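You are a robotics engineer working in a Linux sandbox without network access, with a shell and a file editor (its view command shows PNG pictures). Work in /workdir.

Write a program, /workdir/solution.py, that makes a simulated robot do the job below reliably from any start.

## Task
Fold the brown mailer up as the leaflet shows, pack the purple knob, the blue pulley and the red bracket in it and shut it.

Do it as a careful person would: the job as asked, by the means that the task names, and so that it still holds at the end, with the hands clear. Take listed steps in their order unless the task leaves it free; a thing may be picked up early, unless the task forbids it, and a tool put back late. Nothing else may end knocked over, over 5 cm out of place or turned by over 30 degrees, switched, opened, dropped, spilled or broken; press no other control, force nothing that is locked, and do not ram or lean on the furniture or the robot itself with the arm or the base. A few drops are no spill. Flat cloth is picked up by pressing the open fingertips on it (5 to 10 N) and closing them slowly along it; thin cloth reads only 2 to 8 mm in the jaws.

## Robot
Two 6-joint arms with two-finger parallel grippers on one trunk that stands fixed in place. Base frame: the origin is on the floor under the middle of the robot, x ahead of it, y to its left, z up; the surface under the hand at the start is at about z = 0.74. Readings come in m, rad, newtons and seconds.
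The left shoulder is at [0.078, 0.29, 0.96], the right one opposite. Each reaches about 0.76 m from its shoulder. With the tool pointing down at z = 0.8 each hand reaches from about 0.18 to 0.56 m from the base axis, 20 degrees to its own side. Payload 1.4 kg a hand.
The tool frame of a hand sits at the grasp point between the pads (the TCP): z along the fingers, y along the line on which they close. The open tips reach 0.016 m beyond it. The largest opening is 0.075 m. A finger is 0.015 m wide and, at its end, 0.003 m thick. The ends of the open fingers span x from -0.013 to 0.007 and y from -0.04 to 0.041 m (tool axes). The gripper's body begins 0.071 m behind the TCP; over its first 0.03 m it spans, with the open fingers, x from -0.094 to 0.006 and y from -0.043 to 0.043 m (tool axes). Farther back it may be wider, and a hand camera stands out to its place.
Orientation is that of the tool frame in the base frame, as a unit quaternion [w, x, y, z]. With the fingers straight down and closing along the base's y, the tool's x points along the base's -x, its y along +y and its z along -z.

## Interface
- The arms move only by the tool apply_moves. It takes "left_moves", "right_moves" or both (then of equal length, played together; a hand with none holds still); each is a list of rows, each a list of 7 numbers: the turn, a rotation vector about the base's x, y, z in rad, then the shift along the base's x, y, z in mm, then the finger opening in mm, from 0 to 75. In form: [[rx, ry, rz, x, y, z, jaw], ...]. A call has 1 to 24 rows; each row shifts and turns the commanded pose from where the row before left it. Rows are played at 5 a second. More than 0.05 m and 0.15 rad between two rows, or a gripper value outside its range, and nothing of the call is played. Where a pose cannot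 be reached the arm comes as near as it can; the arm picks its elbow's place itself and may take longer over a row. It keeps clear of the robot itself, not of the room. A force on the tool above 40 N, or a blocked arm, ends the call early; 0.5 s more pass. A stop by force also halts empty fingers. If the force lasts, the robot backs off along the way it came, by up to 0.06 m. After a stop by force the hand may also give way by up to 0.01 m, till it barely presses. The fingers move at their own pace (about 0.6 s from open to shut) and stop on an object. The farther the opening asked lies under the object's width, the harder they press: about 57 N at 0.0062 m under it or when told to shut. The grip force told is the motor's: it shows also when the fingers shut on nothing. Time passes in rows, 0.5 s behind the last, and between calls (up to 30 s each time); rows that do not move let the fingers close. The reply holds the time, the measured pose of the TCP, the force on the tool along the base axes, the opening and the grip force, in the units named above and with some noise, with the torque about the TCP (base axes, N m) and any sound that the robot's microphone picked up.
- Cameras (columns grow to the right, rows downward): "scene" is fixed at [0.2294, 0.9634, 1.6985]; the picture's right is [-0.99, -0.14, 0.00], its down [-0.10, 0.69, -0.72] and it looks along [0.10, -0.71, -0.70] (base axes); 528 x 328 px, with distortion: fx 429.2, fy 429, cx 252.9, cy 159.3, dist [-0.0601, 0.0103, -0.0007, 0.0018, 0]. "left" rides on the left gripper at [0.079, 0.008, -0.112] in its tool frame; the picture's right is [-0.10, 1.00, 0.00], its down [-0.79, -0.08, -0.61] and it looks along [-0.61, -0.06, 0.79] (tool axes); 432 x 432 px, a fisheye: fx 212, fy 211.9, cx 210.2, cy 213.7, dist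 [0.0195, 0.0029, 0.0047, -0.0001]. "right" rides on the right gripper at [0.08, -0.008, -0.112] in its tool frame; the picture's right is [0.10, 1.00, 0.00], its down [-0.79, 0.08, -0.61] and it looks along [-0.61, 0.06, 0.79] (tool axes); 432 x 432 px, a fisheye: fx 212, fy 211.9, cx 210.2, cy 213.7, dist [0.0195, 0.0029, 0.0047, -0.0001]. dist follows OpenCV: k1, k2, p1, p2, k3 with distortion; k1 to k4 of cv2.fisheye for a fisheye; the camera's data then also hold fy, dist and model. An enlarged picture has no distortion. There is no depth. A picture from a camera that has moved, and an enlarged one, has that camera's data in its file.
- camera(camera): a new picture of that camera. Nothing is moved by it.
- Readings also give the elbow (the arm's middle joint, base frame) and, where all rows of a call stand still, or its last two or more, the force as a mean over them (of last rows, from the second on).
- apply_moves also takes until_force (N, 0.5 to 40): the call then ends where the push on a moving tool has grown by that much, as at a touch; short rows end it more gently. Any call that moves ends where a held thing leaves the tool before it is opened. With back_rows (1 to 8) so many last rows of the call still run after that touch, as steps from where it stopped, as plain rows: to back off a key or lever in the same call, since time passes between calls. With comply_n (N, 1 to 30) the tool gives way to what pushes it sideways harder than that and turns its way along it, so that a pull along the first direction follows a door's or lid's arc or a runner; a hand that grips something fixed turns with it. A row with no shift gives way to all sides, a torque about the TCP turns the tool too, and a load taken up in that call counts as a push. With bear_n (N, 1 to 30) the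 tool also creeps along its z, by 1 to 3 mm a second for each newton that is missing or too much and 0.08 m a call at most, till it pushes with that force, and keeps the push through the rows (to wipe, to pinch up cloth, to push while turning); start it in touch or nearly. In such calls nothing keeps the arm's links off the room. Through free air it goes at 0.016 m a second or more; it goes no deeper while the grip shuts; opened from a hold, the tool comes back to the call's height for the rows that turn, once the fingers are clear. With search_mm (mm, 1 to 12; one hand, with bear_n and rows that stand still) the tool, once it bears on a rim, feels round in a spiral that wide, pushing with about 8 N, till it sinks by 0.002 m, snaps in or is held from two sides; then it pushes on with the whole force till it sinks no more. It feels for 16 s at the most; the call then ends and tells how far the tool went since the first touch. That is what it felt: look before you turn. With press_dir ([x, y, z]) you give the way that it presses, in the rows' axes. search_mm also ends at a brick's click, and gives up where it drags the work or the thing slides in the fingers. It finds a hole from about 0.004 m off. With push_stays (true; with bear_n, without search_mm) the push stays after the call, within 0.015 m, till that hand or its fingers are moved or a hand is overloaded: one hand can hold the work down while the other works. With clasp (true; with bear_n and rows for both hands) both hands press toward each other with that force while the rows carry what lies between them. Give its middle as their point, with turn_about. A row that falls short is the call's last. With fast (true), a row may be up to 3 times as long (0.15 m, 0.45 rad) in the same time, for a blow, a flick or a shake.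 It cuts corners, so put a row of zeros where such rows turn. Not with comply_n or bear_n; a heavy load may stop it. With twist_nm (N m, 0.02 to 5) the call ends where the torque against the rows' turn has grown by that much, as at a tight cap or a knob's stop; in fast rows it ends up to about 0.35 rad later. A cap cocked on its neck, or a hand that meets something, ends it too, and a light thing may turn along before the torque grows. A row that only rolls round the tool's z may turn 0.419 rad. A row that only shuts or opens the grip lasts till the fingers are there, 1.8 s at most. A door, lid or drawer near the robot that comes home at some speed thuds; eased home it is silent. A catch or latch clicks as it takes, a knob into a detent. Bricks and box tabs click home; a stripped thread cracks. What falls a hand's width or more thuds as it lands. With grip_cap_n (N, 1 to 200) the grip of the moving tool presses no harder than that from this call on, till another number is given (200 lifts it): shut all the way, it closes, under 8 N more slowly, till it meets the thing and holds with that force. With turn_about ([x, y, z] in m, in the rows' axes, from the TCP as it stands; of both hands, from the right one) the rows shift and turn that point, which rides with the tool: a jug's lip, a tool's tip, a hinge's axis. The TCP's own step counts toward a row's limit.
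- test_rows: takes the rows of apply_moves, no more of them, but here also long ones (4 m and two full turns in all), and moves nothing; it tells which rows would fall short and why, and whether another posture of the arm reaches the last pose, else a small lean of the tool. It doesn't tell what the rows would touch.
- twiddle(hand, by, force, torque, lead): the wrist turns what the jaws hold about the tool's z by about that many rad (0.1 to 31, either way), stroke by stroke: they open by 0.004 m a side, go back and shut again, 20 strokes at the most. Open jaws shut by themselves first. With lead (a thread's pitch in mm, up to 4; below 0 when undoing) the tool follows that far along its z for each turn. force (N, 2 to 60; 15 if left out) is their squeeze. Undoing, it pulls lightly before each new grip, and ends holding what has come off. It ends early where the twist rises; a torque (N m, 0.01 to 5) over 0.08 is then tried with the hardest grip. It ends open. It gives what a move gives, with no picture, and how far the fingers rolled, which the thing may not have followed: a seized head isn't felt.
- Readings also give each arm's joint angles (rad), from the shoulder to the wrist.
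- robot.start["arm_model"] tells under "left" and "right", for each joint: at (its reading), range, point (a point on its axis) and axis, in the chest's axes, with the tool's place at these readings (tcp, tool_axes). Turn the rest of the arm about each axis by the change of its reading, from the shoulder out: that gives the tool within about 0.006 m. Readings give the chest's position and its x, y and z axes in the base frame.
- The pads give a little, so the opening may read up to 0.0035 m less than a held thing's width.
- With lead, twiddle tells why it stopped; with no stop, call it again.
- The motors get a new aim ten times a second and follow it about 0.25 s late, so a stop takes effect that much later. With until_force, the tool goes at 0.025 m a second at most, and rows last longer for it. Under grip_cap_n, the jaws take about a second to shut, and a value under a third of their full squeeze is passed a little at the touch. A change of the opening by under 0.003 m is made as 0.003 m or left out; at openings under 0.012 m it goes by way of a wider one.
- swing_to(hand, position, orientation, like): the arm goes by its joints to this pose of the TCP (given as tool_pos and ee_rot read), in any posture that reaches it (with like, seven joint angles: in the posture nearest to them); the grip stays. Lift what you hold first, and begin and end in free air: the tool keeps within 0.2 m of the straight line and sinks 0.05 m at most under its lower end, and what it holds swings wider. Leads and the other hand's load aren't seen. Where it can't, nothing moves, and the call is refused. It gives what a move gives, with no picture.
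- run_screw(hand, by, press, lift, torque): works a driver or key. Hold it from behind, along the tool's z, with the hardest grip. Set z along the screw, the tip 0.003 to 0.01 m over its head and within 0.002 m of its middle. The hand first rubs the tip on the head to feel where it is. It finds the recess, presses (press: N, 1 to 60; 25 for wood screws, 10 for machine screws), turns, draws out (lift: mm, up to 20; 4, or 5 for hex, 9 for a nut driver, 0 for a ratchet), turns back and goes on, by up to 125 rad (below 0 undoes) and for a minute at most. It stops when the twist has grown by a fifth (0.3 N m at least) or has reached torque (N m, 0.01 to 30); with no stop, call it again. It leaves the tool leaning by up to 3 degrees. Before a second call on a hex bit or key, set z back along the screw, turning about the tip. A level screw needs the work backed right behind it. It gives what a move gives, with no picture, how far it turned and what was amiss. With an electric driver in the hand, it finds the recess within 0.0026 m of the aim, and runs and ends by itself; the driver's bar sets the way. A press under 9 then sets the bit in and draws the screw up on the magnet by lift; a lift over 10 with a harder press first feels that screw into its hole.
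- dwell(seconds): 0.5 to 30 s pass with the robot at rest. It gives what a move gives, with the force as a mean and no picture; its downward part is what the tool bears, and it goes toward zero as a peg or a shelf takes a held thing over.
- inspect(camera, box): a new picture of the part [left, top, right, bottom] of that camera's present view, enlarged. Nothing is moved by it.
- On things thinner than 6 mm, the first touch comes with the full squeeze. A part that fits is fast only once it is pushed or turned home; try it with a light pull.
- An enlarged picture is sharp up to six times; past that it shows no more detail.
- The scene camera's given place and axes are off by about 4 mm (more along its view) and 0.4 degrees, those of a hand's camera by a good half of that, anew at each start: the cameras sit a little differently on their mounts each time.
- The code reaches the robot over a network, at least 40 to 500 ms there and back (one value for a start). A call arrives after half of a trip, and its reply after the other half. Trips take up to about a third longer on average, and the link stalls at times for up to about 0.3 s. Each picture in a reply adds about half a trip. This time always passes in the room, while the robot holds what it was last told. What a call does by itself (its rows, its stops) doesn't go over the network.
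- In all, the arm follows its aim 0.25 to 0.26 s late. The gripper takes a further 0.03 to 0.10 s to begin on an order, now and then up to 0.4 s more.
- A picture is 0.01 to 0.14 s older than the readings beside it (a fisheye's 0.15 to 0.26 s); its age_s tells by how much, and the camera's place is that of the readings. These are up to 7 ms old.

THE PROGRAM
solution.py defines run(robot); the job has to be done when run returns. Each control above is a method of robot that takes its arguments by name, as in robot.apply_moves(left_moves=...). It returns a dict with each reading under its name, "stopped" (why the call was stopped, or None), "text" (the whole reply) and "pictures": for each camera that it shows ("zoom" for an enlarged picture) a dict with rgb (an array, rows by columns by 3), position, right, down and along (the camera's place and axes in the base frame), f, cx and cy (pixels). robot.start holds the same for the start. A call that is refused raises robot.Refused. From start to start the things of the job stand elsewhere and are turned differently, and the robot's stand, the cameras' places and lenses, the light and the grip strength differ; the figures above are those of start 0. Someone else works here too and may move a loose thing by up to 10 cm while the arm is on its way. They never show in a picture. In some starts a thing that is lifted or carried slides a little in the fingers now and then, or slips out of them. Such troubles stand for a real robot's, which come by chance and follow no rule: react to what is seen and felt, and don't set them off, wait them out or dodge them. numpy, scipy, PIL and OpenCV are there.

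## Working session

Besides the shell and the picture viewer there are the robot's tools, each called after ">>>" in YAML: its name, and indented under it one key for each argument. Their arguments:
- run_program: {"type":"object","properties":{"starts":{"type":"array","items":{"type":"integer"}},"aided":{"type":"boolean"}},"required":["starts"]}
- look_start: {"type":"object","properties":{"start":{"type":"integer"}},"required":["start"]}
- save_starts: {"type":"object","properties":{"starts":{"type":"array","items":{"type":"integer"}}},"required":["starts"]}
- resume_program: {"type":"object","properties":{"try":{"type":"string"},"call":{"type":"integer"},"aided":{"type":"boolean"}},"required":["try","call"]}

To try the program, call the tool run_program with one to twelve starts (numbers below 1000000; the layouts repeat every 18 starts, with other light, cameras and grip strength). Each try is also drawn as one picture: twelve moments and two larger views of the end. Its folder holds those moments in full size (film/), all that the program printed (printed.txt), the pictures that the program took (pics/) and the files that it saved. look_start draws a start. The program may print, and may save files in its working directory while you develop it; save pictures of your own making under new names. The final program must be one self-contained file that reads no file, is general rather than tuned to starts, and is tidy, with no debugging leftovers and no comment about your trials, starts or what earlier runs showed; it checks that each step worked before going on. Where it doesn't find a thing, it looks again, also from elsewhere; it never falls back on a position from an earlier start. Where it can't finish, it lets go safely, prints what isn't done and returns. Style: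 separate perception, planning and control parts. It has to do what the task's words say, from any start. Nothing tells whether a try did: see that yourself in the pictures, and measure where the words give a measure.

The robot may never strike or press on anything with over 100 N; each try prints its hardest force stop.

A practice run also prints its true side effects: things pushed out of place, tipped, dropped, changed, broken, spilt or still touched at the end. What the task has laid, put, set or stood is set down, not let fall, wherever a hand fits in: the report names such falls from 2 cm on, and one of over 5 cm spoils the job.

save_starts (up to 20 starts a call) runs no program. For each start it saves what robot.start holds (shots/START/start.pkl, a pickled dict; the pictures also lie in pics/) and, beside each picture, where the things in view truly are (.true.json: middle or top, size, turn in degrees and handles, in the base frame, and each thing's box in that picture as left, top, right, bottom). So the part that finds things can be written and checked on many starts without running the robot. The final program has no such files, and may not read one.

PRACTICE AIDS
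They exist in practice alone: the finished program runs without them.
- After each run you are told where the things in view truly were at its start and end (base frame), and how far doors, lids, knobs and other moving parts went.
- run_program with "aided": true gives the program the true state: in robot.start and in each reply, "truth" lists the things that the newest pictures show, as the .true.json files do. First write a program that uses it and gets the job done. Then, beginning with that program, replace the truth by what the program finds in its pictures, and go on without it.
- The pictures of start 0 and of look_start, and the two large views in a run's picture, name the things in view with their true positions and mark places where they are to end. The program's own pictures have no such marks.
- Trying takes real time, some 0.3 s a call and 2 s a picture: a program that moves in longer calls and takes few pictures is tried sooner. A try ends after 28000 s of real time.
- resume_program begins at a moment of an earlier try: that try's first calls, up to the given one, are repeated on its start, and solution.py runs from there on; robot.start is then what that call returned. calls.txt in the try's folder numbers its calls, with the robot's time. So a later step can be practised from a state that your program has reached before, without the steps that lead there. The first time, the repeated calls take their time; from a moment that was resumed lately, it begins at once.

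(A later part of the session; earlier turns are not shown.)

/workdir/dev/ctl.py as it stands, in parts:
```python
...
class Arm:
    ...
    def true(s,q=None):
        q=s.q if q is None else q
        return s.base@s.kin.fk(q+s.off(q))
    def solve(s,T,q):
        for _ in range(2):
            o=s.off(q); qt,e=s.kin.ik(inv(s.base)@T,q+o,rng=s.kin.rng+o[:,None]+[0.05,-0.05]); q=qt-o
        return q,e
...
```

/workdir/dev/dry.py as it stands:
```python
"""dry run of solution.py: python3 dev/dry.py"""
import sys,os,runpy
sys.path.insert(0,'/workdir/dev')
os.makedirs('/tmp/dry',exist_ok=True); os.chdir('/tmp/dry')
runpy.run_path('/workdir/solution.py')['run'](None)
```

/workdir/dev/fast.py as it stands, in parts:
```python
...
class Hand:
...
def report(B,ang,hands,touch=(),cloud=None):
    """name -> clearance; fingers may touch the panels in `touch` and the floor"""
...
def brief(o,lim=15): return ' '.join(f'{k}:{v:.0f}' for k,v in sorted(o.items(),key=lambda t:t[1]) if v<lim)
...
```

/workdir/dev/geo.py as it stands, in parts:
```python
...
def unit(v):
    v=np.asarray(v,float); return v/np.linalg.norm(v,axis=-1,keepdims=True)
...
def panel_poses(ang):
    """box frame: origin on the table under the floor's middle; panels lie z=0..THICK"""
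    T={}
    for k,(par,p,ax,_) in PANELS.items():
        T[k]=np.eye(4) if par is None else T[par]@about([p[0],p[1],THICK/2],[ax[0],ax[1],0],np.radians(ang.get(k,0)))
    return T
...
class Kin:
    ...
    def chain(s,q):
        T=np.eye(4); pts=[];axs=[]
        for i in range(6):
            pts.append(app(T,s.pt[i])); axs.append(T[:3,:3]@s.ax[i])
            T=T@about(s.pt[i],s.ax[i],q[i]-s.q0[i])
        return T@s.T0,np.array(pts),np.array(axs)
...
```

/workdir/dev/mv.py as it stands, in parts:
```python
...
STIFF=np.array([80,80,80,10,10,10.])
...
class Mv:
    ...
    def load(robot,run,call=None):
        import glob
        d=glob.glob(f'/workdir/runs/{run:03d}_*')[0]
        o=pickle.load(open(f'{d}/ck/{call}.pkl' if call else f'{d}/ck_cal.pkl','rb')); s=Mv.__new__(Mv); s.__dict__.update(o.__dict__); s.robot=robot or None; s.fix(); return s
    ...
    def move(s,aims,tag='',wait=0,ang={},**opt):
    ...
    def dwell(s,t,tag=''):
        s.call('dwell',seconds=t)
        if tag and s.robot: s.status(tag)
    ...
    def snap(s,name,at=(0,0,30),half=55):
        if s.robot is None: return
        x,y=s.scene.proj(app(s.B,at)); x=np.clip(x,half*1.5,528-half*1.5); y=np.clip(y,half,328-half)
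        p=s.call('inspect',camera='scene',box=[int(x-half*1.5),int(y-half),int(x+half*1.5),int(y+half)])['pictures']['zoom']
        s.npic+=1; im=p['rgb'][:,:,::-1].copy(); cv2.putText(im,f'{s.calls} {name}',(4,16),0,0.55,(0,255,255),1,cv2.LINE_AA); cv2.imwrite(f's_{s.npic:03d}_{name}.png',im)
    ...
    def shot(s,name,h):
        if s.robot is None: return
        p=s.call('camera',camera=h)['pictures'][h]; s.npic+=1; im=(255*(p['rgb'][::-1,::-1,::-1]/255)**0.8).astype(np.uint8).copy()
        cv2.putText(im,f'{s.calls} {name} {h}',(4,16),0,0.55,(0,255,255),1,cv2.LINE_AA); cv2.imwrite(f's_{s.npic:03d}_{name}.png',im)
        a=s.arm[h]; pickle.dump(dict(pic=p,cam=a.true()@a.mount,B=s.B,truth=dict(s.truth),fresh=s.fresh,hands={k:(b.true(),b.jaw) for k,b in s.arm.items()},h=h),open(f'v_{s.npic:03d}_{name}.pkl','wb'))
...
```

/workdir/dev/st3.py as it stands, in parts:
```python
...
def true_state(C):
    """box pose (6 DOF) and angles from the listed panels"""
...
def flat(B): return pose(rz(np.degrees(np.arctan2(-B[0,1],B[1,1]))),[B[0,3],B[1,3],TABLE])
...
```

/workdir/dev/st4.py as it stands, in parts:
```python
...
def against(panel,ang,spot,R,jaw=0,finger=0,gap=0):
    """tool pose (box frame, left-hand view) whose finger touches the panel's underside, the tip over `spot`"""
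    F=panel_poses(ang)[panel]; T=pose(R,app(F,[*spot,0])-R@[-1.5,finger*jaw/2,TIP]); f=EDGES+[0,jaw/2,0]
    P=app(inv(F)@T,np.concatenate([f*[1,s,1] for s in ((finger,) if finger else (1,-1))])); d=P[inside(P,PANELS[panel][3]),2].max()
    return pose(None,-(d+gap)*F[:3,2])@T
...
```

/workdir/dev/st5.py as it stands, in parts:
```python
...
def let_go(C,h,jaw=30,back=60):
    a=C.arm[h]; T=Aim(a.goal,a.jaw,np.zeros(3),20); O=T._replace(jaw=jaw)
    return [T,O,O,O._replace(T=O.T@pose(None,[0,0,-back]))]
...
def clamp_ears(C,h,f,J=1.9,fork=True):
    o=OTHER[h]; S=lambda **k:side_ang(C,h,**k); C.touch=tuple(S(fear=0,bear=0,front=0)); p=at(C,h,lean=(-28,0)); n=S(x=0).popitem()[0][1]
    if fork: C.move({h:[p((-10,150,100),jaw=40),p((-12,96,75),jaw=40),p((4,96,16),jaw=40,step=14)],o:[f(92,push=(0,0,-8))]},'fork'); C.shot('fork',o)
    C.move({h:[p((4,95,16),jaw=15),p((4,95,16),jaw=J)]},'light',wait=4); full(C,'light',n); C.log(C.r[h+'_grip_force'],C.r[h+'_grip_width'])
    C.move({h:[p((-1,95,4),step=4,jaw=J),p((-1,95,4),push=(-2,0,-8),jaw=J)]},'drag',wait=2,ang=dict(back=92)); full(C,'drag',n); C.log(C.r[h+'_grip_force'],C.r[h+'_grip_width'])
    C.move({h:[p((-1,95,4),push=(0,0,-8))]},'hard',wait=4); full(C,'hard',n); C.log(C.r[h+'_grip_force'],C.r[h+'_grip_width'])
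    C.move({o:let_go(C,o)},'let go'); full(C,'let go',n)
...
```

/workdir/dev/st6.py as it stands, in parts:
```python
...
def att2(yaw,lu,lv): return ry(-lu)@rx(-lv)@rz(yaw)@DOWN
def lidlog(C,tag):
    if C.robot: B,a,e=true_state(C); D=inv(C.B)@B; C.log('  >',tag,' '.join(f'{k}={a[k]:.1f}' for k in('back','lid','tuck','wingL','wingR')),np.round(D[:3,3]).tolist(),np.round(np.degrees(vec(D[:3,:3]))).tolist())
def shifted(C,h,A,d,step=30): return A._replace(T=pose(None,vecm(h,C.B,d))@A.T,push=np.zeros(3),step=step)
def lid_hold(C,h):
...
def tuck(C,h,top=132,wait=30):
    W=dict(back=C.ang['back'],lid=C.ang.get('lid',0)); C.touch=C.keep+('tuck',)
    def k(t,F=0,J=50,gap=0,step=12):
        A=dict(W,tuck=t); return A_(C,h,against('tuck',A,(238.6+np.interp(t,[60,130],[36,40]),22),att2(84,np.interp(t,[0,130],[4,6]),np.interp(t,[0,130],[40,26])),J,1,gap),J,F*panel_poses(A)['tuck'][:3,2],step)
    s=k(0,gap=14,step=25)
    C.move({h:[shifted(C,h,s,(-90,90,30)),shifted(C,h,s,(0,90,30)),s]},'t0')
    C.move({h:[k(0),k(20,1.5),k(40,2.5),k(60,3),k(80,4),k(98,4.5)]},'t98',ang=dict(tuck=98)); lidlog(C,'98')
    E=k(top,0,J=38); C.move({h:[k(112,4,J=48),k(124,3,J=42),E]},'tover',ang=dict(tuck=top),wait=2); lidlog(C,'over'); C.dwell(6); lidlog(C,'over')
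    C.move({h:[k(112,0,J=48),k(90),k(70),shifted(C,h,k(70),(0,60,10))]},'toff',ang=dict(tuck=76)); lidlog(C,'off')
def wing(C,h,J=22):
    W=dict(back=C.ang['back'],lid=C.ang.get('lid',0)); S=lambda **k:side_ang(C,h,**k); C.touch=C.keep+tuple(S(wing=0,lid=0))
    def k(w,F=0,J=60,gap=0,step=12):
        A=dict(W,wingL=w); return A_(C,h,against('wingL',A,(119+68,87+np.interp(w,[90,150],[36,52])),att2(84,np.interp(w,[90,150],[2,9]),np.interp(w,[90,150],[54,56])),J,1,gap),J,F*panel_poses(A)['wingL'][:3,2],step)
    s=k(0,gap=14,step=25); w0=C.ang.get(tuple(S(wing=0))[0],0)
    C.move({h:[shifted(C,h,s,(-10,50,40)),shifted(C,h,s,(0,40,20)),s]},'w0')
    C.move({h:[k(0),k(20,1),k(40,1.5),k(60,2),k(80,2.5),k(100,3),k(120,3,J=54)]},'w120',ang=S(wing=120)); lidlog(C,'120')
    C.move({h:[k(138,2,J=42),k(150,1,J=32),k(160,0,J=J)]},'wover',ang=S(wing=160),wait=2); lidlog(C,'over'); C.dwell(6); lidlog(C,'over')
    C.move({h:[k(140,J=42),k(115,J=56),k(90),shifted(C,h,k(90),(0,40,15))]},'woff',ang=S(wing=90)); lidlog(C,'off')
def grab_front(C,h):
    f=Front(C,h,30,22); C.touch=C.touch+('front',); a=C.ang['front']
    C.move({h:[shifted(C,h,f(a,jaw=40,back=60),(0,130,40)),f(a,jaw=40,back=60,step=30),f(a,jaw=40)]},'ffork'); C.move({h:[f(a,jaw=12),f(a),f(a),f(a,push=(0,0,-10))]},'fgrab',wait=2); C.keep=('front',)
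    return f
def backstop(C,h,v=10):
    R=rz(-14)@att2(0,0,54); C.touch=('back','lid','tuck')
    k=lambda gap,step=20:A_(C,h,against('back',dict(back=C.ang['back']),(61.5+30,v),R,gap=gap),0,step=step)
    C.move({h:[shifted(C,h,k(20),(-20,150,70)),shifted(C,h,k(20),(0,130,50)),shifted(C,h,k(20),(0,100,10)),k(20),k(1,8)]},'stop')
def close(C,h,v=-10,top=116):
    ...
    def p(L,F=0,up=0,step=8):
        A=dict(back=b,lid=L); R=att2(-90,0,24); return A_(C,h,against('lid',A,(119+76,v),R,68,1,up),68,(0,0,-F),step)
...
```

View /workdir/view/a.png

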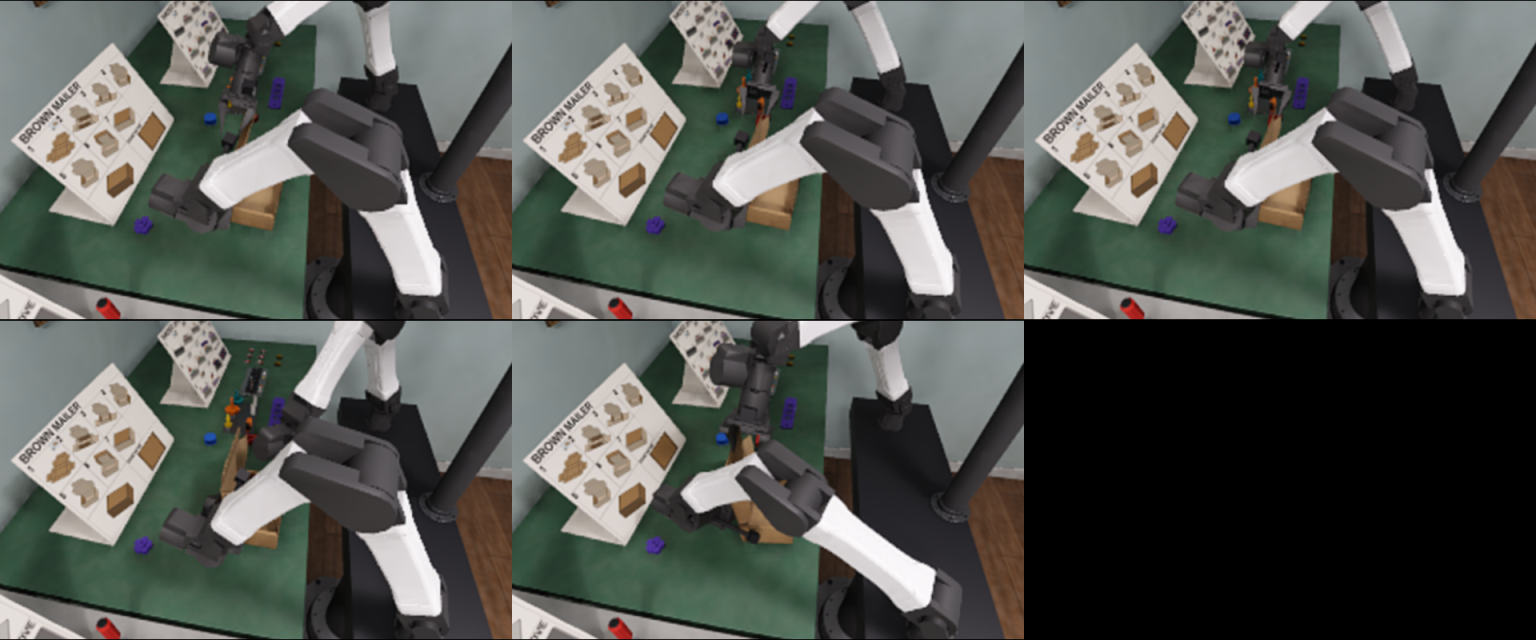

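```bash
cd /workdir; python3 - <<'E'
s=open('dev/st6.py').read()
s=s.replace("def shifted(","""def sync2(C):
    if C.robot: B,A,e=true_state(C); C.B=flat(B); C.ang.update({k:A[k] for k in('front','back','lid','tuck')})
def shifted(""")
s=s.replace("np.interp(t,[60,130],[36,40])","35").replace("k(20,1.5),k(40,2.5),k(60,3),k(80,4),k(98,4.5)]},'t98',ang=dict(tuck=98)); lidlog(C,'98')","k(20,2.5),k(40,3),k(60,3.5)]},'t60',ang=dict(tuck=60)); lidlog(C,'60')\n    C.move({h:[k(80,4),k(98,4.5)]},'t98',ang=dict(tuck=98)); lidlog(C,'98')")
s=s.replace("E=k(top,0,J=38); C.move({h:[k(112,4,J=48),k(124,3,J=42),E]}","E=k(top,0,J=30); C.move({h:[k(112,4,J=46),k(124,3,J=36),E]}").replace("k(112,0,J=48),k(90),k(70)","k(112,2,J=44),k(90,1),k(70)")
s=s.replace("np.interp(w,[90,150],[36,52])","np.interp(w,[90,150],[33,38])").replace("def wing(C,h,J=22)","def wing(C,h,J=18)").replace("k(120,3,J=54)","k(120,3,J=50)").replace("k(138,2,J=42),k(150,1,J=32)","k(138,2,J=36),k(150,1,J=26)").replace("k(140,J=42),k(115,J=56),k(90),","k(140,1,J=34),k(115,1,J=50),k(90),")
open('dev/st6.py','w').write(s)
E
cat > solution.py <<'E'
import sys; sys.path.insert(0,'/workdir/dev')
from st6 import *
def run(robot):
    C=Mv.load(robot,54,221); a,b='left','right'; C.keep=('lid','wingL'); G=C.arm[a].goal
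    sync2(C); tuck(C,b); sync2(C); wing(C,b); sync2(C)
    f=grab_front(C,b)
    C.move({a:let_go(C,a,50,75)},'lidfree'); sync2(C); wing(C,a); sync2(C)
    backstop(C,a)
    C.move({b:let_go(C,b,36,50)},'free'); sync2(C); close(C,b); C.snap('end'); C.shot('end',b)
E
python3 dev/dry.py
```

```text
tover n5 r.f+/wingR:8@2
stop n28 r.f-/front:3@0 l.rail+/lid:8@27
free n8 r.f-/front:3@0 l.rail+/lid:8@0
c0 n11 l.rail+/lid:8@0
```

>>> resume_program:
  try: "054_start13"
  call: 221
  aided: true

```text
start 13: the program ran to its end; ended at 474 s after 60 calls; force stops 0; side effects: mailer right dust is still touched; mailer left dust is still touched; picture: runs/055_start13/film.png
truly, at the start (base frame, m): brown mailer middle [0.369, -0.002, 0.741], turned -97.0 degrees; purple knob middle [0.638, 0.151, 0.75], turned -125.0 degrees; brown mailer inside top [0.373, -0.003, 0.743], turned -97.0 degrees; blue pulley middle [0.572, -0.274, 0.75], turned 41.0 degrees; red bracket middle [0.464, -0.272, 0.75], turned 70.0 degrees; brown mailer left front ear middle [0.296, 0.13, 0.741], turned to -0.0 degrees (shut 90.0, open 0.0); brown mailer front wall middle [0.28, 0.009, 0.741], turned to 0.0 degrees (shut 90.0, open 0.0); bearing plate middle [0.37, -0.47, 0.744], turned -90.0 degrees; brown mailer left outer wall middle [0.385, 0.124, 0.741], turned to 0.0 degrees (shut 90.0, open 0.0); brown mailer left wall top middle [0.389, 0.157, 0.741], turned to 0.0 degrees (shut 90.0, open 0.0); brown mailer left inner wall middle [0.393, 0.188, 0.741], turned to 0.0 degrees (shut 90.0, open 0.0); spacer tube middle [0.456, -0.502, 0.763], turned -90.0 degrees; spacer tube middle [0.456, -0.45, 0.763], turned -90.0 degrees; brown mailer left back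 ear middle [0.473, 0.108, 0.741], turned to 0.0 degrees (shut 90.0, open 0.0); brown mailer right front ear middle [0.266, -0.113, 0.741], turned to -0.0 degrees (shut 90.0, open 0.0); brown mailer back wall middle [0.459, -0.013, 0.741], turned to -0.0 degrees (shut 90.0, open 0.0)
truly, at the end (base frame, m): brown mailer middle [0.205, -0.039, 0.728], turned -90.0 degrees; purple knob middle [0.638, 0.151, 0.75], turned -125.0 degrees; brown mailer inside top [0.208, -0.039, 0.731], turned -90.0 degrees; blue pulley middle [0.572, -0.274, 0.75], turned 41.0 degrees; red bracket middle [0.436, -0.288, 0.75], turned 92.0 degrees; brown mailer back wall middle [0.249, -0.039, 0.78], turned to 90.6 degrees (shut 90.0, open 0.0); brown mailer lid middle [0.212, -0.039, 0.86], turned to 1.1 degrees (shut 90.0, open 0.0); brown mailer left lid wing middle [0.192, 0.046, 0.852], turned to 94.7 degrees (shut 90.0, open 0.0); brown mailer left wall top middle [0.181, 0.056, 0.782], turned to 81.2 degrees (shut 90.0, open 0.0); brown mailer left inner wall middle [0.193, 0.052, 0.756], turned to 98.0 degrees (shut 90.0, open 0.0); brown mailer left outer wall middle [0.193, 0.059, 0.755], turned to 89.6 degrees (shut 90.0, open 0.0); brown mailer tuck flap middle [0.171, -0.039, 0.935], turned to 11.5 degrees (shut 90.0, open 0.0); brown mailer right lid wing middle [0.192, -0.124, 0.852], turned to 94.2 degrees (shut 90.0, open 0.0); brown mailer left front ear middle [0.162, 0.056, 0.74], turned to 89.5 degrees (shut 90.0, open 0.0); brown mailer right wall top middle [0.181, -0.134, 0.782], turned to 82.8 degrees (shut 90.0, open 0.0); brown mailer right inner wall middle [0.193, -0.13, 0.756], turned to 96.4 degrees (shut 90.0, open 0.0)
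truly, parts that move: brown mailer left front ear turns from 90 (shut) to 0 (open) degrees: -0 at the start, -0 to 89.8 on the way, 89.5 at the end; brown mailer front wall turns from 90 (shut) to 0 (open) degrees: 0 at the start, 0 to 90.1 on the way, 90 at the end; brown mailer left outer wall turns from 90 (shut) to 0 (open) degrees: 0 at the start, 0 to 90.3 on the way, 89.6 at the end; brown mailer left wall top turns from 90 (shut) to 0 (open) degrees: 0 at the start, 0 to 82.8 on the way, 81.2 at the end; brown mailer left inner wall turns from 90 (shut) to 0 (open) degrees: 0 at the start, 0 to 98 on the way, 98 at the end; brown mailer left back ear turns from 90 (shut) to 0 (open) degrees: 0 at the start, 0 to 0 on the way, 0 at the end; brown mailer right front ear turns from 90 (shut) to 0 (open) degrees: -0 at the start, -0 to -0 on the way, -0 at the end; brown mailer back wall turns from 90 (shut) to 0 (open) degrees: -0 at the start, -0 to 91.3 on the way, 90.6 at the end
```

```bash
cd /workdir; R=$(ls -d runs/*|tail -1); cut -c1-150 $R/log.txt | head -48; python3 - <<'E'
import sys; sys.path.insert(0,'dev')
from st6 import *
from fast import *
for c in (225,227,229,231):
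    h,panel='right','tuck'
    C=Mv.load(None,55,c); B,a,e=true_state(C); H=[Hand(k,C.arm[k].true(),1000*C.r[k+'_grip_width']) for k in HANDS]
    print(c,brief(report(B,a,H),12))
    F=B@panel_poses(a)[panel]; w=1000*C.r[h+'_grip_width']
    print([np.round(app(inv(F)@C.arm[h].true(),[0,s*w/2,z]),0).tolist() for s in(-1,) for z in (16,-10)])
E
```

```text
[225 t366] t0 r:e(2,2,-3) F(-7,-2,-2) back=90 lid=3 wingL=1 box(-0,0,-0) 
[227 t368] t60 r:e(17,-6,3) F(6,-1,4) r(-0,-3,-1) tuck=16 box(-1,2,-2) 
[227 t368]   > 60 back=91.2 lid=4.0 tuck=16.1 wingL=2.4 wingR=1.4 [-2.0, 2.0, 0.0] [-0.0, -0.0, -2.0]
[229 t370] t98 r:e(30,-7,7) F(2,-3,7) r(-0,-6,-3) tuck=21 wingL=3 box(-2,2,-2) 
[229 t370]   > 98 back=91.3 lid=4.0 tuck=21.0 wingL=2.6 wingR=1.4 [-2.0, 2.0, 0.0] [-0.0, -0.0, -2.0]
[231 t372] tover r:e(26,-4,15) F(-1,-3,4) r(2,-5,-2) tuck=25 box(-2,2,-2) 
[231 t372]   > over back=91.3 lid=3.9 tuck=24.7 wingL=2.6 wingR=1.4 [-2.0, 2.0, 0.0] [-0.0, -0.0, -2.0]
[232 t379]   > over back=91.3 lid=3.9 tuck=24.8 wingL=2.7 wingR=1.4 [-2.0, 2.0, 0.0] [-0.0, -0.0, -2.0]
[234 t382] toff r:e(12,4,5) F(5,2,-0) r(2,-3,-1) tuck=16 box(-4,0,-2) 
[234 t382]   > off back=91.3 lid=2.8 tuck=16.3 wingL=2.6 wingR=1.4 [-5.0, 0.0, 1.0] [-0.0, -0.0, -2.0]
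[236 t384] w0 r:e(0,-0,-3) F(1,-1,1) tuck=11 box(2,-2,1) 
[238 t387] w120 r:e(4,1,-0) F(3,-2,-2) lid=1 wingR=121 box(0,-1,1) 
[238 t387]   > 120 back=91.2 lid=1.3 tuck=11.1 wingL=2.2 wingR=121.1 [1.0, -1.0, 1.0] [-0.0, -0.0, 1.0]
[240 t390] wover r:e(8,-3,-1) F(-3,-3,1) wingR=162 box(1,-1,2) 
[240 t390]   > over back=91.0 lid=1.4 tuck=11.1 wingL=2.0 wingR=162.2 [1.0, -1.0, 0.0] [-0.0, -0.0, 2.0]
[241 t397]   > over back=91.0 lid=1.4 tuck=11.1 wingL=2.0 wingR=162.2 [1.0, -1.0, 0.0] [-0.0, -0.0, 2.0]
[243 t399] woff r:e(5,-2,-3) F(2,0,-2) wingR=95 box(1,-1,2) 
[243 t399]   > off back=90.9 lid=1.4 tuck=11.1 wingL=2.0 wingR=94.6 [1.0, -1.0, 0.0] [-0.0, -0.0, 2.0]
[247 t409] ffork r:e(-2,-5,-6) F(-2,-2,1)  box(0,-0,0) 
[249 t412] fgrab r:e(1,-5,-6) F(-1,-1,8) w2.2  box(0,-0,0) 
[251 t415] lidfree l:e(-1,-1,-2) F(-2,-1,-1)  box(0,-0,0) 
[253 t417] w0 l:e(-1,-1,3) F(2,3,0)  box(0,-0,0) 
[255 t421] w120 l:e(-0,-2,-0) F(3,2,0) lid=-2 wingL=119 box(0,-0,0) 
[255 t421]   > 120 back=90.1 lid=-1.6 tuck=11.1 wingL=119.0 wingR=94.6 [0.0, -0.0, 0.0] [0.0, -0.0, -0.0]
[257 t423] wover l:e(4,4,1) F(-3,2,1) lid=1 wingL=160 box(0,-0,-1) 
[257 t423]   > over back=90.0 lid=1.0 tuck=11.1 wingL=160.5 wingR=94.6 [0.0, -0.0, 0.0] [0.0, -0.0, -0.0]
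[258 t430]   > over back=90.0 lid=1.1 tuck=11.1 wingL=160.5 wingR=94.6 [1.0, -0.0, 0.0] [0.0, -0.0, -0.0]
[260 t432] woff l:e(1,-1,3) F(-1,-1,-0) wingL=95 box(0,-0,-1) 
[260 t432]   > off back=90.0 lid=-1.5 tuck=11.1 wingL=95.1 wingR=94.6 [1.0, -1.0, 0.0] [0.0, -0.0, -0.0]
[264 t440] stop l:e(1,1,-0) F(4,1,-1) lid=-1 box(-0,0,-0) 
[265 t443] free r:e(2,0,-1) F(-1,1,-2)  box(-0,0,-0) 
[266 t446] c0 r:e(-0,-3,-4) F(-2,-0,-1) tuck=9 box(-1,-17,14) 
[266 t446]   > c0 back=90.1 lid=0.1 tuck=9.3 wingL=95.0 wingR=94.5 [-1.0, -17.0, 0.0] [-0.0, -0.0, 14.0]
[268 t450] c38 r:e(-11,-4,-13) F(7,4,-0) r(-2,3,1) lid=3 tuck=12 box(-92,-38,20) tilt3
[268 t450]   > c38 back=91.3 lid=3.4 tuck=11.7 wingL=94.9 wingR=94.5 [-91.0, -37.0, 2.0] [-0.0, -3.0, 20.0]
[270 t452] c53 r:e(43,5,6) F(-5,-2,-0) r(2,-8,-1) lid=1 box(-100,-41,20) 
[270 t452]   > c53 back=91.3 lid=1.4 tuck=11.6 wingL=94.9 wingR=94.5 [-99.0, -41.0, 0.0] [-0.0, 0.0, 19.0]
[272 t454] c71 r:e(43,5,24) F(2,3,-0) r(3,-8,-3) lid=5 box(-111,-43,20) tilt1
[272 t454]   > c71 back=91.3 lid=4.6 tuck=11.6 wingL=94.9 wingR=94.4 [-110.0, -43.0, 1.0] [-0.0, -1.0, 19.0]
[274 t456] rel r:e(0,-8,-11) F(-3,-1,-0) r(-2,1,0) lid=2 box(-131,-49,17) tilt11
[274 t456]   > rel back=91.3 lid=1.8 tuck=11.6 wingL=94.9 wingR=94.4 [-131.0, -49.0, 1.0] [-1.0, -11.0, 16.0]
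[276 t459] shut r:e(-14,-30,-40) F(-0,-1,1) r(-7,3,-0) front=-51 box(-165,-49,4) tilt23
[276 t459]   > shut back=91.0 lid=1.2 tuck=11.6 wingL=94.8 wingR=94.3 [-165.0, -49.0, -12.0] [1.0, -23.0, 4.0]
[277 t464]   > held back=90.7 lid=1.2 tuck=11.6 wingL=94.8 wingR=94.3 [-165.0, -49.0, -12.0] [1.0, -23.0, 4.0]
[278 t467] up r:e(3,-2,-3) F(1,-1,-3) front=-54 box(-165,-49,4) tilt23
[278 t467]   > up back=90.7 lid=1.1 tuck=11.6 wingL=94.7 wingR=94.2 [-165.0, -49.0, -12.0] [1.0, -23.0, 4.0]
[279 t473]   > free back=90.6 lid=1.1 tuck=11.5 wingL=94.7 wingR=94.2 [-165.0, -49.0, -13.0] [1.0, -24.0, 4.0]
225 l.f-/lid:3 l.f+/wingL:4 r.joint:9
[[272.0, -19.0, -28.0], [292.0, -36.0, -27.0]]
227 r.f-/tuck:-0 l.f+/wingL:2 l.f-/lid:3 r.joint:6
[[261.0, -26.0, -5.0], [282.0, -41.0, -10.0]]
229 r.f-/tuck:-1 l.f+/wingL:2 l.f-/lid:3 r.joint:4
[[239.0, -26.0, -5.0], [260.0, -39.0, -11.0]]
231 r.f-/lid:-0 l.f+/wingL:2 l.f-/lid:3 r.rail-/tuck:4 r.joint:4 r.rail+/tuck:9
[[228.0, -23.0, -3.0], [249.0, -36.0, -10.0]]
```

```bash
cd /workdir; python3 - <<'E'
import sys; sys.path.insert(0,'dev')
from st6 import *
from fast import *
for run,cs in ((55,(221,225,227,229,231,234,236,238,240)),):
  for c in cs:
    try: C=Mv.load(None,run,c)
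    except: continue
    o=[]
    for h in ('right','left'):
        a=C.arm[h]; qc=a.kin.ik(a.cmd,a.q)[0]; tau=STIFF*(qc-a.q); F,pt,ax=a.kin.chain(a.q); J=np.cross(ax,app(F,[0,0,TIP])-pt)/1000
        w=1/(STIFF*a.lag); f=np.linalg.lstsq(J*w[:,None],tau*w,rcond=None)[0]
        o.append(f"{h[0]} dq{np.round(np.degrees(qc-a.q),1).tolist()} f{np.round(f,1).tolist()}")
    print(c,*o)
E
```

```text
225 r dq[0.3, 0.5, -1.1, 0.5, 0.6, 0.0] f[-0.1, 0.5, -1.0] l dq[0.1, 1.9, 0.6, 2.4, 5.6, -0.1] f[-0.3, -0.2, -6.5]
227 r dq[1.7, 0.3, 1.9, 5.0, 0.5, 0.0] f[-3.2, 2.7, -5.3] l dq[0.1, 2.0, 0.6, 2.0, 5.7, 2.7] f[1.0, -0.9, -6.6]
229 r dq[1.5, 2.3, 1.9, 5.1, 0.9, -0.3] f[-2.4, 3.3, -7.5] l dq[0.2, 1.9, 0.7, 1.7, 5.8, 3.0] f[1.4, -1.5, -6.8]
231 r dq[1.7, 1.2, 1.2, 3.6, -0.4, -0.5] f[-2.1, 3.9, -6.0] l dq[0.1, 2.0, 0.6, 2.0, 5.7, 2.7] f[1.1, -1.0, -6.6]
234 r dq[-0.4, -0.4, 0.0, 5.3, -0.1, -1.7] f[-4.6, -4.2, 2.2] l dq[-0.1, 2.0, 0.5, 1.8, 5.7, 2.2] f[1.0, -0.3, -6.2]
236 r dq[0.3, 0.5, 0.6, -0.0, 0.4, 0.2] f[0.1, 1.3, -0.9] l dq[-0.1, 2.1, 0.5, 1.8, 5.7, 0.9] f[0.5, 0.1, -6.2]
238 r dq[0.8, -1.4, 0.5, -0.9, 0.0, 0.7] f[1.3, 3.3, -0.8] l dq[-0.0, 2.0, 0.5, 1.8, 5.9, 0.6] f[0.5, -0.1, -6.4]
240 r dq[0.9, -0.1, -0.0, 0.7, 0.1, -0.2] f[-0.4, 2.9, -1.5] l dq[-0.0, 2.1, 0.6, 1.6, 5.6, 0.5] f[0.5, -0.2, -6.3]
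```

```bash
cd /workdir; cat >> dev/st6.py <<'E'
def exerted(C,h):
    a=C.arm[h]; qc=a.kin.ik(a.cmd,a.q)[0]; F,pt,ax=a.kin.chain(a.q); J=np.cross(ax,app(F,[0,0,TIP])-pt)/1000; w=1/(STIFF*a.lag)
    return np.linalg.lstsq(J*w[:,None],STIFF*(qc-a.q-a.lag*a.dir)*w,rcond=None)[0]
def give(C,h):
    a=C.arm[h]; F,pt,ax=a.kin.chain(a.q); J=np.cross(ax,app(F,[0,0,TIP])-pt); return (J.T/STIFF)@J/1000
def tuck2(C,h,top=132):
    W=dict(back=C.ang['back'],lid=C.ang.get('lid',0)); C.touch=C.keep+('tuck',)
    def k(t,F=0,J=50,gap=0,step=12):
        A=dict(W,tuck=t); return A_(C,h,against('tuck',A,(238.6+38,22),att2(80,np.interp(t,[0,50,130],[-22,0,6]),np.interp(t,[0,130],[42,26])),J,1,gap),J,F*panel_poses(A)['tuck'][:3,2],step)
    s=k(0,gap=14,step=25); C.move({h:[s,k(0)]},'t0'); F=4; last=0
    for t,J in((15,50),(30,50),(50,50),(70,50),(90,50),(105,48),(120,38),(top,30)):
        for i in range(3):
            A=k(t,F,J); C.move({h:[k((t+last)/2,F,J),A]},f't{t} F{F:.1f}',ang=dict(tuck=t)); last=t
            if not C.robot: break
            n=unit(k(t,1).push); lag=-C.err(h)@n; c=n@give(C,h)@n; B,a,e=true_state(C); Pn=B@panel_poses(a)['tuck']; p=app(inv(Pn)@C.arm[h].true(),[0,SIDE[h]*J/2,TIP]); f=Pn[:3,:3].T@exerted(C,h)
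            C.log(f'    lag {lag:.1f} c {c:.1f} tuck {a["tuck"]:.1f} lid {a["lid"]+a["back"]:.1f} d {p[0]-238.6:.0f} z {p[2]:.0f} f',np.round(f,1))
            F=float(np.clip(F+0.8*lag/c,0,17))
            if lag<5 or t>100: break
    C.dwell(6); lidlog(C,'over')
    C.move({h:[k(115,F*.6,J=42),k(95,F*.3),k(70),shifted(C,h,k(70),(0,60,10))]},'toff',ang=dict(tuck=76)); lidlog(C,'off')
E
cat > solution.py <<'E'
import sys; sys.path.insert(0,'/workdir/dev')
from st6 import *
def run(robot):
    C=Mv.load(robot,55,225); a,b='left','right'; C.keep=('lid','wingL')
    sync2(C); tuck2(C,b)
E
Q=1 python3 dev/dry.py
```

```text
   IK lean right (4, array([ 13.,  55.,  48.,  85.,  41., 109.]))
t0 n6 [14, 53, 52, 85, 41, 108]
t15 F4.0 n2 [15, 47, 60, 80, 45, 107]
t30 F4.0 n2 [17, 39, 71, 69, 49, 108]
t50 F4.0 n2 [19, 31, 84, 57, 55, 109]
t70 F4.0 n2 [20, 29, 88, 54, 58, 110]
t90 F4.0 n2 [21, 28, 91, 51, 61, 110]
t105 F4.0 n2 [22, 28, 92, 50, 63, 110]
t120 F4.0 n2 [22, 28, 94, 48, 65, 111]
t132 F4.0 n2 r.f+/wingR:9@0 [23, 28, 95, 46, 67, 111]
toff n8 [12, 25, 90, 60, 56, 100]
```

```bash
cd /workdir; sed -i 's/np.interp(t,\[0,50,130\],\[-22,0,6\]),np.interp(t,\[0,130\],\[42,26\])/np.interp(t,[0,20,50,130],[-10,-8,0,6]),np.interp(t,[0,130],[40,28])/' dev/st6.py; Q=1 python3 dev/dry.py | head -4
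```

```text
t0 n4 [15, 45, 61, 75, 47, 107]
t15 F4.0 n2 [16, 41, 67, 71, 49, 107]
t30 F4.0 n2 [17, 37, 74, 66, 51, 108]
t50 F4.0 n2 [19, 31, 84, 57, 55, 109]
```

>>> resume_program:
  try: "055_start13"
  call: 225
  aided: true

```text
start 13: the program ran to its end; ended at 394 s after 29 calls; force stops 0; side effects: mailer lid is still touched; mailer flap is still touched; mailer left dust is still touched; picture: runs/056_start13/film.png
truly, at the start (base frame, m): brown mailer middle [0.369, -0.002, 0.741], turned -97.0 degrees; purple knob middle [0.638, 0.151, 0.75], turned -125.0 degrees; brown mailer inside top [0.373, -0.003, 0.743], turned -97.0 degrees; blue pulley middle [0.572, -0.274, 0.75], turned 41.0 degrees; red bracket middle [0.464, -0.272, 0.75], turned 70.0 degrees; brown mailer left front ear middle [0.296, 0.13, 0.741], turned to -0.0 degrees (shut 90.0, open 0.0); brown mailer front wall middle [0.28, 0.009, 0.741], turned to 0.0 degrees (shut 90.0, open 0.0); bearing plate middle [0.37, -0.47, 0.744], turned -90.0 degrees; brown mailer left outer wall middle [0.385, 0.124, 0.741], turned to 0.0 degrees (shut 90.0, open 0.0); brown mailer left wall top middle [0.389, 0.157, 0.741], turned to 0.0 degrees (shut 90.0, open 0.0); brown mailer left inner wall middle [0.393, 0.188, 0.741], turned to 0.0 degrees (shut 90.0, open 0.0); spacer tube middle [0.456, -0.502, 0.763], turned -90.0 degrees; spacer tube middle [0.456, -0.45, 0.763], turned -90.0 degrees; brown mailer left back ear middle [0.473, 0.108, 0.741], turned to 0.0 degrees (shut 90.0, open 0.0); brown mailer right front ear middle [0.266, -0.113, 0.741], turned to -0.0 degrees (shut 90.0, open 0.0); brown mailer back wall middle [0.459, -0.013, 0.741], turned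 to -0.0 degrees (shut 90.0, open 0.0)
truly, at the end (base frame, m): brown mailer middle [0.369, 0.001, 0.742], turned -95.0 degrees; purple knob middle [0.638, 0.151, 0.75], turned -125.0 degrees; brown mailer inside top [0.373, 0.0, 0.743], turned -95.0 degrees; blue pulley middle [0.572, -0.274, 0.75], turned 41.0 degrees; red bracket middle [0.436, -0.288, 0.75], turned 92.0 degrees; brown mailer left lid wing middle [0.434, 0.104, 0.861], turned to 2.6 degrees (shut 90.0, open 0.0); brown mailer lid middle [0.425, -0.004, 0.859], turned to 2.3 degrees (shut 90.0, open 0.0); brown mailer tuck flap middle [0.412, -0.003, 0.943], turned to 18.3 degrees (shut 90.0, open 0.0); brown mailer left wall top middle [0.377, 0.095, 0.8], turned to 81.3 degrees (shut 90.0, open 0.0); brown mailer right lid wing middle [0.415, -0.112, 0.861], turned to 1.3 degrees (shut 90.0, open 0.0); brown mailer left inner wall middle [0.377, 0.092, 0.772], turned to 97.9 degrees (shut 90.0, open 0.0); brown mailer left outer wall middle [0.378, 0.099, 0.771], turned to 89.6 degrees (shut 90.0, open 0.0); brown mailer back wall middle [0.429, -0.005, 0.771], turned to 91.3 degrees (shut 90.0, open 0.0); brown mailer right wall top middle [0.36, -0.094, 0.8], turned to 82.8 degrees (shut 90.0, open 0.0); brown mailer front wall middle [0.307, 0.006, 0.77], turned to 89.4 degrees (shut 90.0, open 0.0); brown mailer right back ear middle [0.394, -0.097, 0.769], turned to 89.6 degrees (shut 90.0, open 0.0)
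truly, parts that move: brown mailer left front ear turns from 90 (shut) to 0 (open) degrees: -0 at the start, -0 to -0 on the way, -0 at the end; brown mailer front wall turns from 90 (shut) to 0 (open) degrees: 0 at the start, 0 to 89.4 on the way, 89.4 at the end; brown mailer left outer wall turns from 90 (shut) to 0 (open) degrees: 0 at the start, 0 to 89.6 on the way, 89.6 at the end; brown mailer left wall top turns from 90 (shut) to 0 (open) degrees: 0 at the start, 0 to 81.3 on the way, 81.3 at the end; brown mailer left inner wall turns from 90 (shut) to 0 (open) degrees: 0 at the start, 0 to 97.9 on the way, 97.9 at the end; brown mailer left back ear turns from 90 (shut) to 0 (open) degrees: 0 at the start, 0 to 0 on the way, 0 at the end; brown mailer right front ear turns from 90 (shut) to 0 (open) degrees: -0 at the start, -0 to -0 on the way, -0 at the end; brown mailer back wall turns from 90 (shut) to 0 (open) degrees: -0 at the start, -0 to 91.3 on the way, 91.3 at the end
```

```bash
cd /workdir; R=$(ls -d runs/*|tail -1); cut -c1-150 $R/log.txt | head -40
```

```text
[227 t368] t0 r:e(2,-1,-8) F(6,1,1) back=90 lid=3 wingL=1 box(-0,0,-1) 
[229 t369] t15 F4.0 r:e(-2,-3,-9) F(9,0,2) tuck=6 box(-1,1,-2) 
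[229 t369]     lag -4.1 c 5.2 tuck 6.4 lid 93.6 d 30 z -2 f [0.1 0.1 3.7]
[231 t371] t30 F3.4 r:e(5,-3,-6) F(8,1,2) tuck=9 box(-3,2,-2) 
[231 t371]     lag 1.0 c 5.8 tuck 9.3 lid 94.2 d 29 z -2 f [-0.3 -0.   4.1]
[233 t372] t50 F3.5 r:e(11,-4,1) F(8,-2,4) r(-0,-2,-1) tuck=15 box(-3,2,-3) 
[233 t372]     lag 7.4 c 6.4 tuck 14.8 lid 94.6 d 28 z -2 f [-2.   1.   4.6]
[235 t373] t50 F4.4 r:e(10,-4,-0) F(7,-0,5) r(-0,-2,-1)  box(-3,2,-3) 
[235 t373]     lag 5.7 c 6.5 tuck 15.6 lid 94.8 d 27 z -0 f [-1.8  0.4  5.6]
[237 t375] t50 F5.1 r:e(9,-4,-1) F(4,-3,6) r(-0,-2,-1)  box(-3,2,-3) 
[237 t375]     lag 5.1 c 6.5 tuck 15.6 lid 94.9 d 27 z -0 f [-2.2  0.5  6. ]
[239 t376] t70 F5.7 r:e(19,-6,2) F(8,-2,8) r(-0,-4,-2) tuck=20 box(-3,2,-3) 
[239 t376]     lag 7.5 c 6.2 tuck 19.7 lid 94.9 d 18 z -0 f [-3.4  1.   6.6]
[241 t378] t70 F6.7 r:e(19,-6,-0) F(6,-1,8) r(-1,-4,-2)  box(-4,2,-3) 
[241 t378]     lag 5.4 c 6.2 tuck 20.2 lid 95.0 d 16 z 0 f [-3.   0.4  7. ]
[243 t379] t70 F7.4 r:e(19,-6,-1) F(4,-0,6) r(-1,-4,-2)  box(-4,2,-3) 
[243 t379]     lag 5.0 c 6.2 tuck 20.4 lid 95.1 d 16 z 0 f [-3.3  0.4  7.4]
[245 t380] t90 F8.1 r:e(29,-11,-3) F(7,0,7) r(-2,-5,-4) tuck=23 box(-4,2,-3) 
[245 t380]     lag -4.0 c 5.2 tuck 23.2 lid 95.3 d -2 z -0 f [-3.8  0.7  6.9]
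[247 t382] t105 F7.4 r:e(34,-11,-3) F(1,-2,7) r(-2,-5,-4) tuck=26 wingL=3 box(-4,2,-3) 
[247 t382]     lag -13.0 c 4.4 tuck 26.4 lid 95.3 d -14 z 1 f [-2.9  0.8  4.9]
[249 t383] t120 F5.1 r:e(35,-8,2) F(2,-2,6) r(-0,-5,-4)  box(-4,2,-3) 
[249 t383]     lag -17.2 c 4.0 tuck 26.9 lid 95.2 d -20 z -1 f [-2.6  1.   4.4]
[251 t385] t132 F1.6 r:e(30,-6,8) F(-2,-4,2) r(1,-5,-4) tuck=28 box(-4,2,-3) 
[251 t385]     lag -15.6 c 4.0 tuck 27.5 lid 95.2 d -20 z 0 f [-1.5  1.8  4.4]
[252 t392]   > over back=91.3 lid=3.9 tuck=27.5 wingL=2.7 wingR=1.3 [-3.0, 2.0, 0.0] [-0.0, -0.0, -3.0]
[254 t394] toff r:e(13,2,4) F(8,3,2) r(1,-3,-1) tuck=18 box(-7,-0,-3) 
[254 t394]   > off back=91.3 lid=2.3 tuck=18.3 wingL=2.6 wingR=1.3 [-7.0, -1.0, 1.0] [0.0, -0.0, -3.0]
```

```bash
cd /workdir; python3 - <<'E'
s=open('dev/st6.py').read()
s=s[:s.index('def tuck2')]+'''def trimmed(C,h,stages,log=None,limit=18,gain=0.7):
    trim=np.zeros(3)
    for tag,aims,ang in stages:
        aims=[A._replace(push=(A.push+trim)*min(1,limit/max(np.linalg.norm(A.push+trim),1e-9))) for A in aims]
        C.move({h:aims},tag,ang=ang)
        if C.robot:
            trim=trim-gain*np.linalg.solve(give(C,h)+1.0*np.eye(3),C.err(h))
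            if log: log(trim)
def where(C,h,panel,finger):
    def log(trim):
        B,a,e=true_state(C); Pn=B@panel_poses(a)[panel]; p=app(inv(Pn)@C.arm[h].true(),[0,SIDE[h]*finger*500*C.r[h+'_grip_width'],TIP]); f=Pn[:3,:3].T@exerted(C,h)
        C.log(f'    tuck {a["tuck"]:.0f} lid {a["lid"]+a["back"]:.0f} d {p[0]-238.6:.0f} z {p[2]:.0f} f',np.round(f,1),'trim',np.round(trim,1),C.r[h+'_grip_force'])
    return log
def tuck2(C,h,top=132):
    W=dict(back=C.ang['back'],lid=C.ang.get('lid',0)); C.touch=C.keep+('tuck',)
    def k(t,w=1,J=50,gap=0,step=12):
        A=dict(W,tuck=t); F=w*0.0078*(0.42*t+11)/0.038
        return A_(C,h,against('tuck',A,(238.6+39,18),att2(np.interp(t,[0,90],[80,74]),np.interp(t,[0,20,50,130],[-10,-8,0,0]),np.interp(t,[0,40,90,130],[40,34,20,18])),J,1,gap),J,F*panel_poses(A)['tuck'][:3,2],step)
    s=k(0,0,gap=14,step=25); C.move({h:[s,k(0,0)]},'t0')
    trimmed(C,h,[(f't{t}',[k(t-8,J=J),k(t,J=J)],dict(tuck=t)) for t,J in((16,50),(32,50),(48,50),(64,50),(80,50),(96,50),(110,46),(122,40),(top,33))],where(C,h,'tuck',1))
    C.dwell(6); lidlog(C,'over')
    C.move({h:[k(118,.6,J=42),k(100,.3),k(85,.1),k(70,0),shifted(C,h,k(70),(0,60,10))]},'toff',ang=dict(tuck=76)); lidlog(C,'off')
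'''
open('dev/st6.py','w').write(s)
E
Q=1 python3 dev/dry.py
```

```text
t0 n4 [16, 46, 60, 75, 47, 107]
t16 n2 [17, 42, 66, 72, 50, 107]
t32 n2 [18, 37, 72, 67, 53, 107]
t48 n2 [20, 33, 78, 62, 59, 107]
t64 n2 [22, 32, 78, 64, 63, 106]
t80 n2 [24, 33, 77, 66, 67, 106]
t96 n2 [25, 35, 76, 66, 70, 106]
t110 n2 [25, 35, 77, 65, 71, 106]
t122 n2 [25, 36, 78, 64, 72, 106]
t132 n2 [25, 36, 78, 63, 72, 106]
toff n9 [15, 28, 82, 68, 64, 98]
```

>>> resume_program:
  try: "055_start13"
  call: 225
  aided: true

```text
start 13: the program ran to its end; ended at 390 s after 23 calls; force stops 0; side effects: mailer lid is still touched; mailer left dust is still touched; picture: runs/057_start13/film.png
truly, at the start (base frame, m): brown mailer middle [0.369, -0.002, 0.741], turned -97.0 degrees; purple knob middle [0.638, 0.151, 0.75], turned -125.0 degrees; brown mailer inside top [0.373, -0.003, 0.743], turned -97.0 degrees; blue pulley middle [0.572, -0.274, 0.75], turned 41.0 degrees; red bracket middle [0.464, -0.272, 0.75], turned 70.0 degrees; brown mailer left front ear middle [0.296, 0.13, 0.741], turned to -0.0 degrees (shut 90.0, open 0.0); brown mailer front wall middle [0.28, 0.009, 0.741], turned to 0.0 degrees (shut 90.0, open 0.0); bearing plate middle [0.37, -0.47, 0.744], turned -90.0 degrees; brown mailer left outer wall middle [0.385, 0.124, 0.741], turned to 0.0 degrees (shut 90.0, open 0.0); brown mailer left wall top middle [0.389, 0.157, 0.741], turned to 0.0 degrees (shut 90.0, open 0.0); brown mailer left inner wall middle [0.393, 0.188, 0.741], turned to 0.0 degrees (shut 90.0, open 0.0); spacer tube middle [0.456, -0.502, 0.763], turned -90.0 degrees; spacer tube middle [0.456, -0.45, 0.763], turned -90.0 degrees; brown mailer left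 back ear middle [0.473, 0.108, 0.741], turned to 0.0 degrees (shut 90.0, open 0.0); brown mailer right front ear middle [0.266, -0.113, 0.741], turned to -0.0 degrees (shut 90.0, open 0.0); brown mailer back wall middle [0.459, -0.013, 0.741], turned to -0.0 degrees (shut 90.0, open 0.0)
truly, at the end (base frame, m): brown mailer middle [0.379, 0.0, 0.742], turned -92.0 degrees; purple knob middle [0.638, 0.151, 0.75], turned -125.0 degrees; brown mailer inside top [0.383, 0.0, 0.743], turned -92.0 degrees; blue pulley middle [0.572, -0.274, 0.75], turned 41.0 degrees; red bracket middle [0.436, -0.288, 0.75], turned 92.0 degrees; brown mailer left lid wing middle [0.441, 0.107, 0.861], turned to 0.6 degrees (shut 90.0, open 0.0); brown mailer lid middle [0.438, -0.001, 0.859], turned to 1.6 degrees (shut 90.0, open 0.0); brown mailer tuck flap middle [0.411, -0.001, 0.919], turned to 87.2 degrees (shut 90.0, open 0.0); brown mailer right lid wing middle [0.435, -0.11, 0.861], turned to 1.3 degrees (shut 90.0, open 0.0); brown mailer left wall top middle [0.382, 0.095, 0.8], turned to 81.3 degrees (shut 90.0, open 0.0); brown mailer left inner wall middle [0.382, 0.092, 0.772], turned to 97.9 degrees (shut 90.0, open 0.0); brown mailer left outer wall middle [0.382, 0.099, 0.771], turned to 89.6 degrees (shut 90.0, open 0.0); brown mailer back wall middle [0.441, -0.001, 0.771], turned to 90.4 degrees (shut 90.0, open 0.0); brown mailer right wall top middle [0.377, -0.095, 0.8], turned to 82.8 degrees (shut 90.0, open 0.0); brown mailer front wall middle [0.318, 0.002, 0.77], turned to 89.4 degrees (shut 90.0, open 0.0); brown mailer right back ear middle [0.411, -0.096, 0.769], turned to 89.5 degrees (shut 90.0, open 0.0)
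truly, parts that move: brown mailer left front ear turns from 90 (shut) to 0 (open) degrees: -0 at the start, -0 to -0 on the way, -0 at the end; brown mailer front wall turns from 90 (shut) to 0 (open) degrees: 0 at the start, 0 to 89.4 on the way, 89.4 at the end; brown mailer left outer wall turns from 90 (shut) to 0 (open) degrees: 0 at the start, 0 to 89.6 on the way, 89.6 at the end; brown mailer left wall top turns from 90 (shut) to 0 (open) degrees: 0 at the start, 0 to 81.3 on the way, 81.3 at the end; brown mailer left inner wall turns from 90 (shut) to 0 (open) degrees: 0 at the start, 0 to 97.9 on the way, 97.9 at the end; brown mailer left back ear turns from 90 (shut) to 0 (open) degrees: 0 at the start, 0 to 0 on the way, 0 at the end; brown mailer right front ear turns from 90 (shut) to 0 (open) degrees: -0 at the start, -0 to -0 on the way, -0 at the end; brown mailer back wall turns from 90 (shut) to 0 (open) degrees: -0 at the start, -0 to 91.1 on the way, 90.4 at the end
```

```bash
cd /workdir; R=$(ls -d runs/*|tail -1); cut -c1-150 $R/log.txt | head -40
```

```text
[227 t368] t0 r:e(3,-2,-8) F(7,1,1) back=90 lid=3 wingL=1 box(-0,0,-1) 
[229 t369] t16 r:e(0,-3,-8) F(9,0,2) tuck=6 box(-1,1,-2) 
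[229 t369]     tuck 6 lid 94 d 32 z -1 f [0.1 0.  3.8] trim [-0.1  0.1  0.8] 0.1
[231 t371] t32 r:e(4,-3,-5) F(7,-2,3) tuck=11 box(-3,2,-2) 
[231 t371]     tuck 11 lid 94 d 31 z -0 f [-0.7  0.6  5.3] trim [-0.5  0.4  1.2] 0.0
[233 t372] t48 r:e(8,-4,2) F(11,-0,7) tuck=14 box(-4,2,-3) 
[233 t372]     tuck 14 lid 95 d 31 z 0 f [-3.1  1.7  7.2] trim [-1.2  1.2  0.9] 0.0
[235 t373] t64 r:e(8,-3,4) F(3,-4,8) tuck=30 box(-4,2,-3) 
[235 t373]     tuck 30 lid 95 d 27 z 1 f [-3.6  2.2  9.1] trim [-1.8  1.7  0.3] 0.1
[237 t375] t80 r:e(2,-1,-6) F(-0,-2,8) tuck=85 box(-4,2,-3) 
[237 t375]     tuck 85 lid 95 d 26 z -1 f [3.3 1.2 7.3] trim [-2.1  1.5  1.3] 0.1
[239 t376] t96 r:e(8,-0,-8) F(-4,-4,6) tuck=121 box(-4,2,-3) 
[239 t376]     tuck 121 lid 95 d 24 z -3 f [5.3 0.7 5. ] trim [-3.   1.1  2.7] 0.1
[241 t378] t110 r:e(0,-5,-25) F(1,1,4) r(-3,1,-0) tuck=136 box(-0,0,-1) 
[241 t378]     tuck 136 lid 94 d 50 z -2 f [ 1.1 -1.2  1.8] trim [-3.4  0.4  6.6] 0.7
[243 t379] t122 r:e(7,-5,-17) F(-6,-3,-1) r(-2,-1,-1) w38.1 tuck=142 box(2,-1,0) tilt1
[243 t379]     tuck 142 lid 93 d 46 z -1 f [-1.9 -0.9  1.5] trim [-4.2  0.2  9.2] 1.2
[245 t381] t132 r:e(13,-2,-8) F(-12,-2,-1) r(-1,-2,-1) w31.0 tuck=148 box(4,-2,1) tilt1
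[245 t381]     tuck 148 lid 93 d 40 z -1 f [-3.9 -0.9  1.2] trim [-5.6 -0.  10.7] 2.0
[246 t387]   > over back=90.5 lid=1.8 tuck=146.7 wingL=0.6 wingR=1.3 [4.0, -1.0, 1.0] [-0.0, 1.0, 2.0]
[248 t390] toff r:e(3,-2,-4) F(4,2,0) tuck=87 box(3,-1,0) 
[248 t390]   > off back=90.4 lid=1.6 tuck=87.2 wingL=0.6 wingR=1.3 [3.0, -0.0, 0.0] [0.0, -0.0, 1.0]
```

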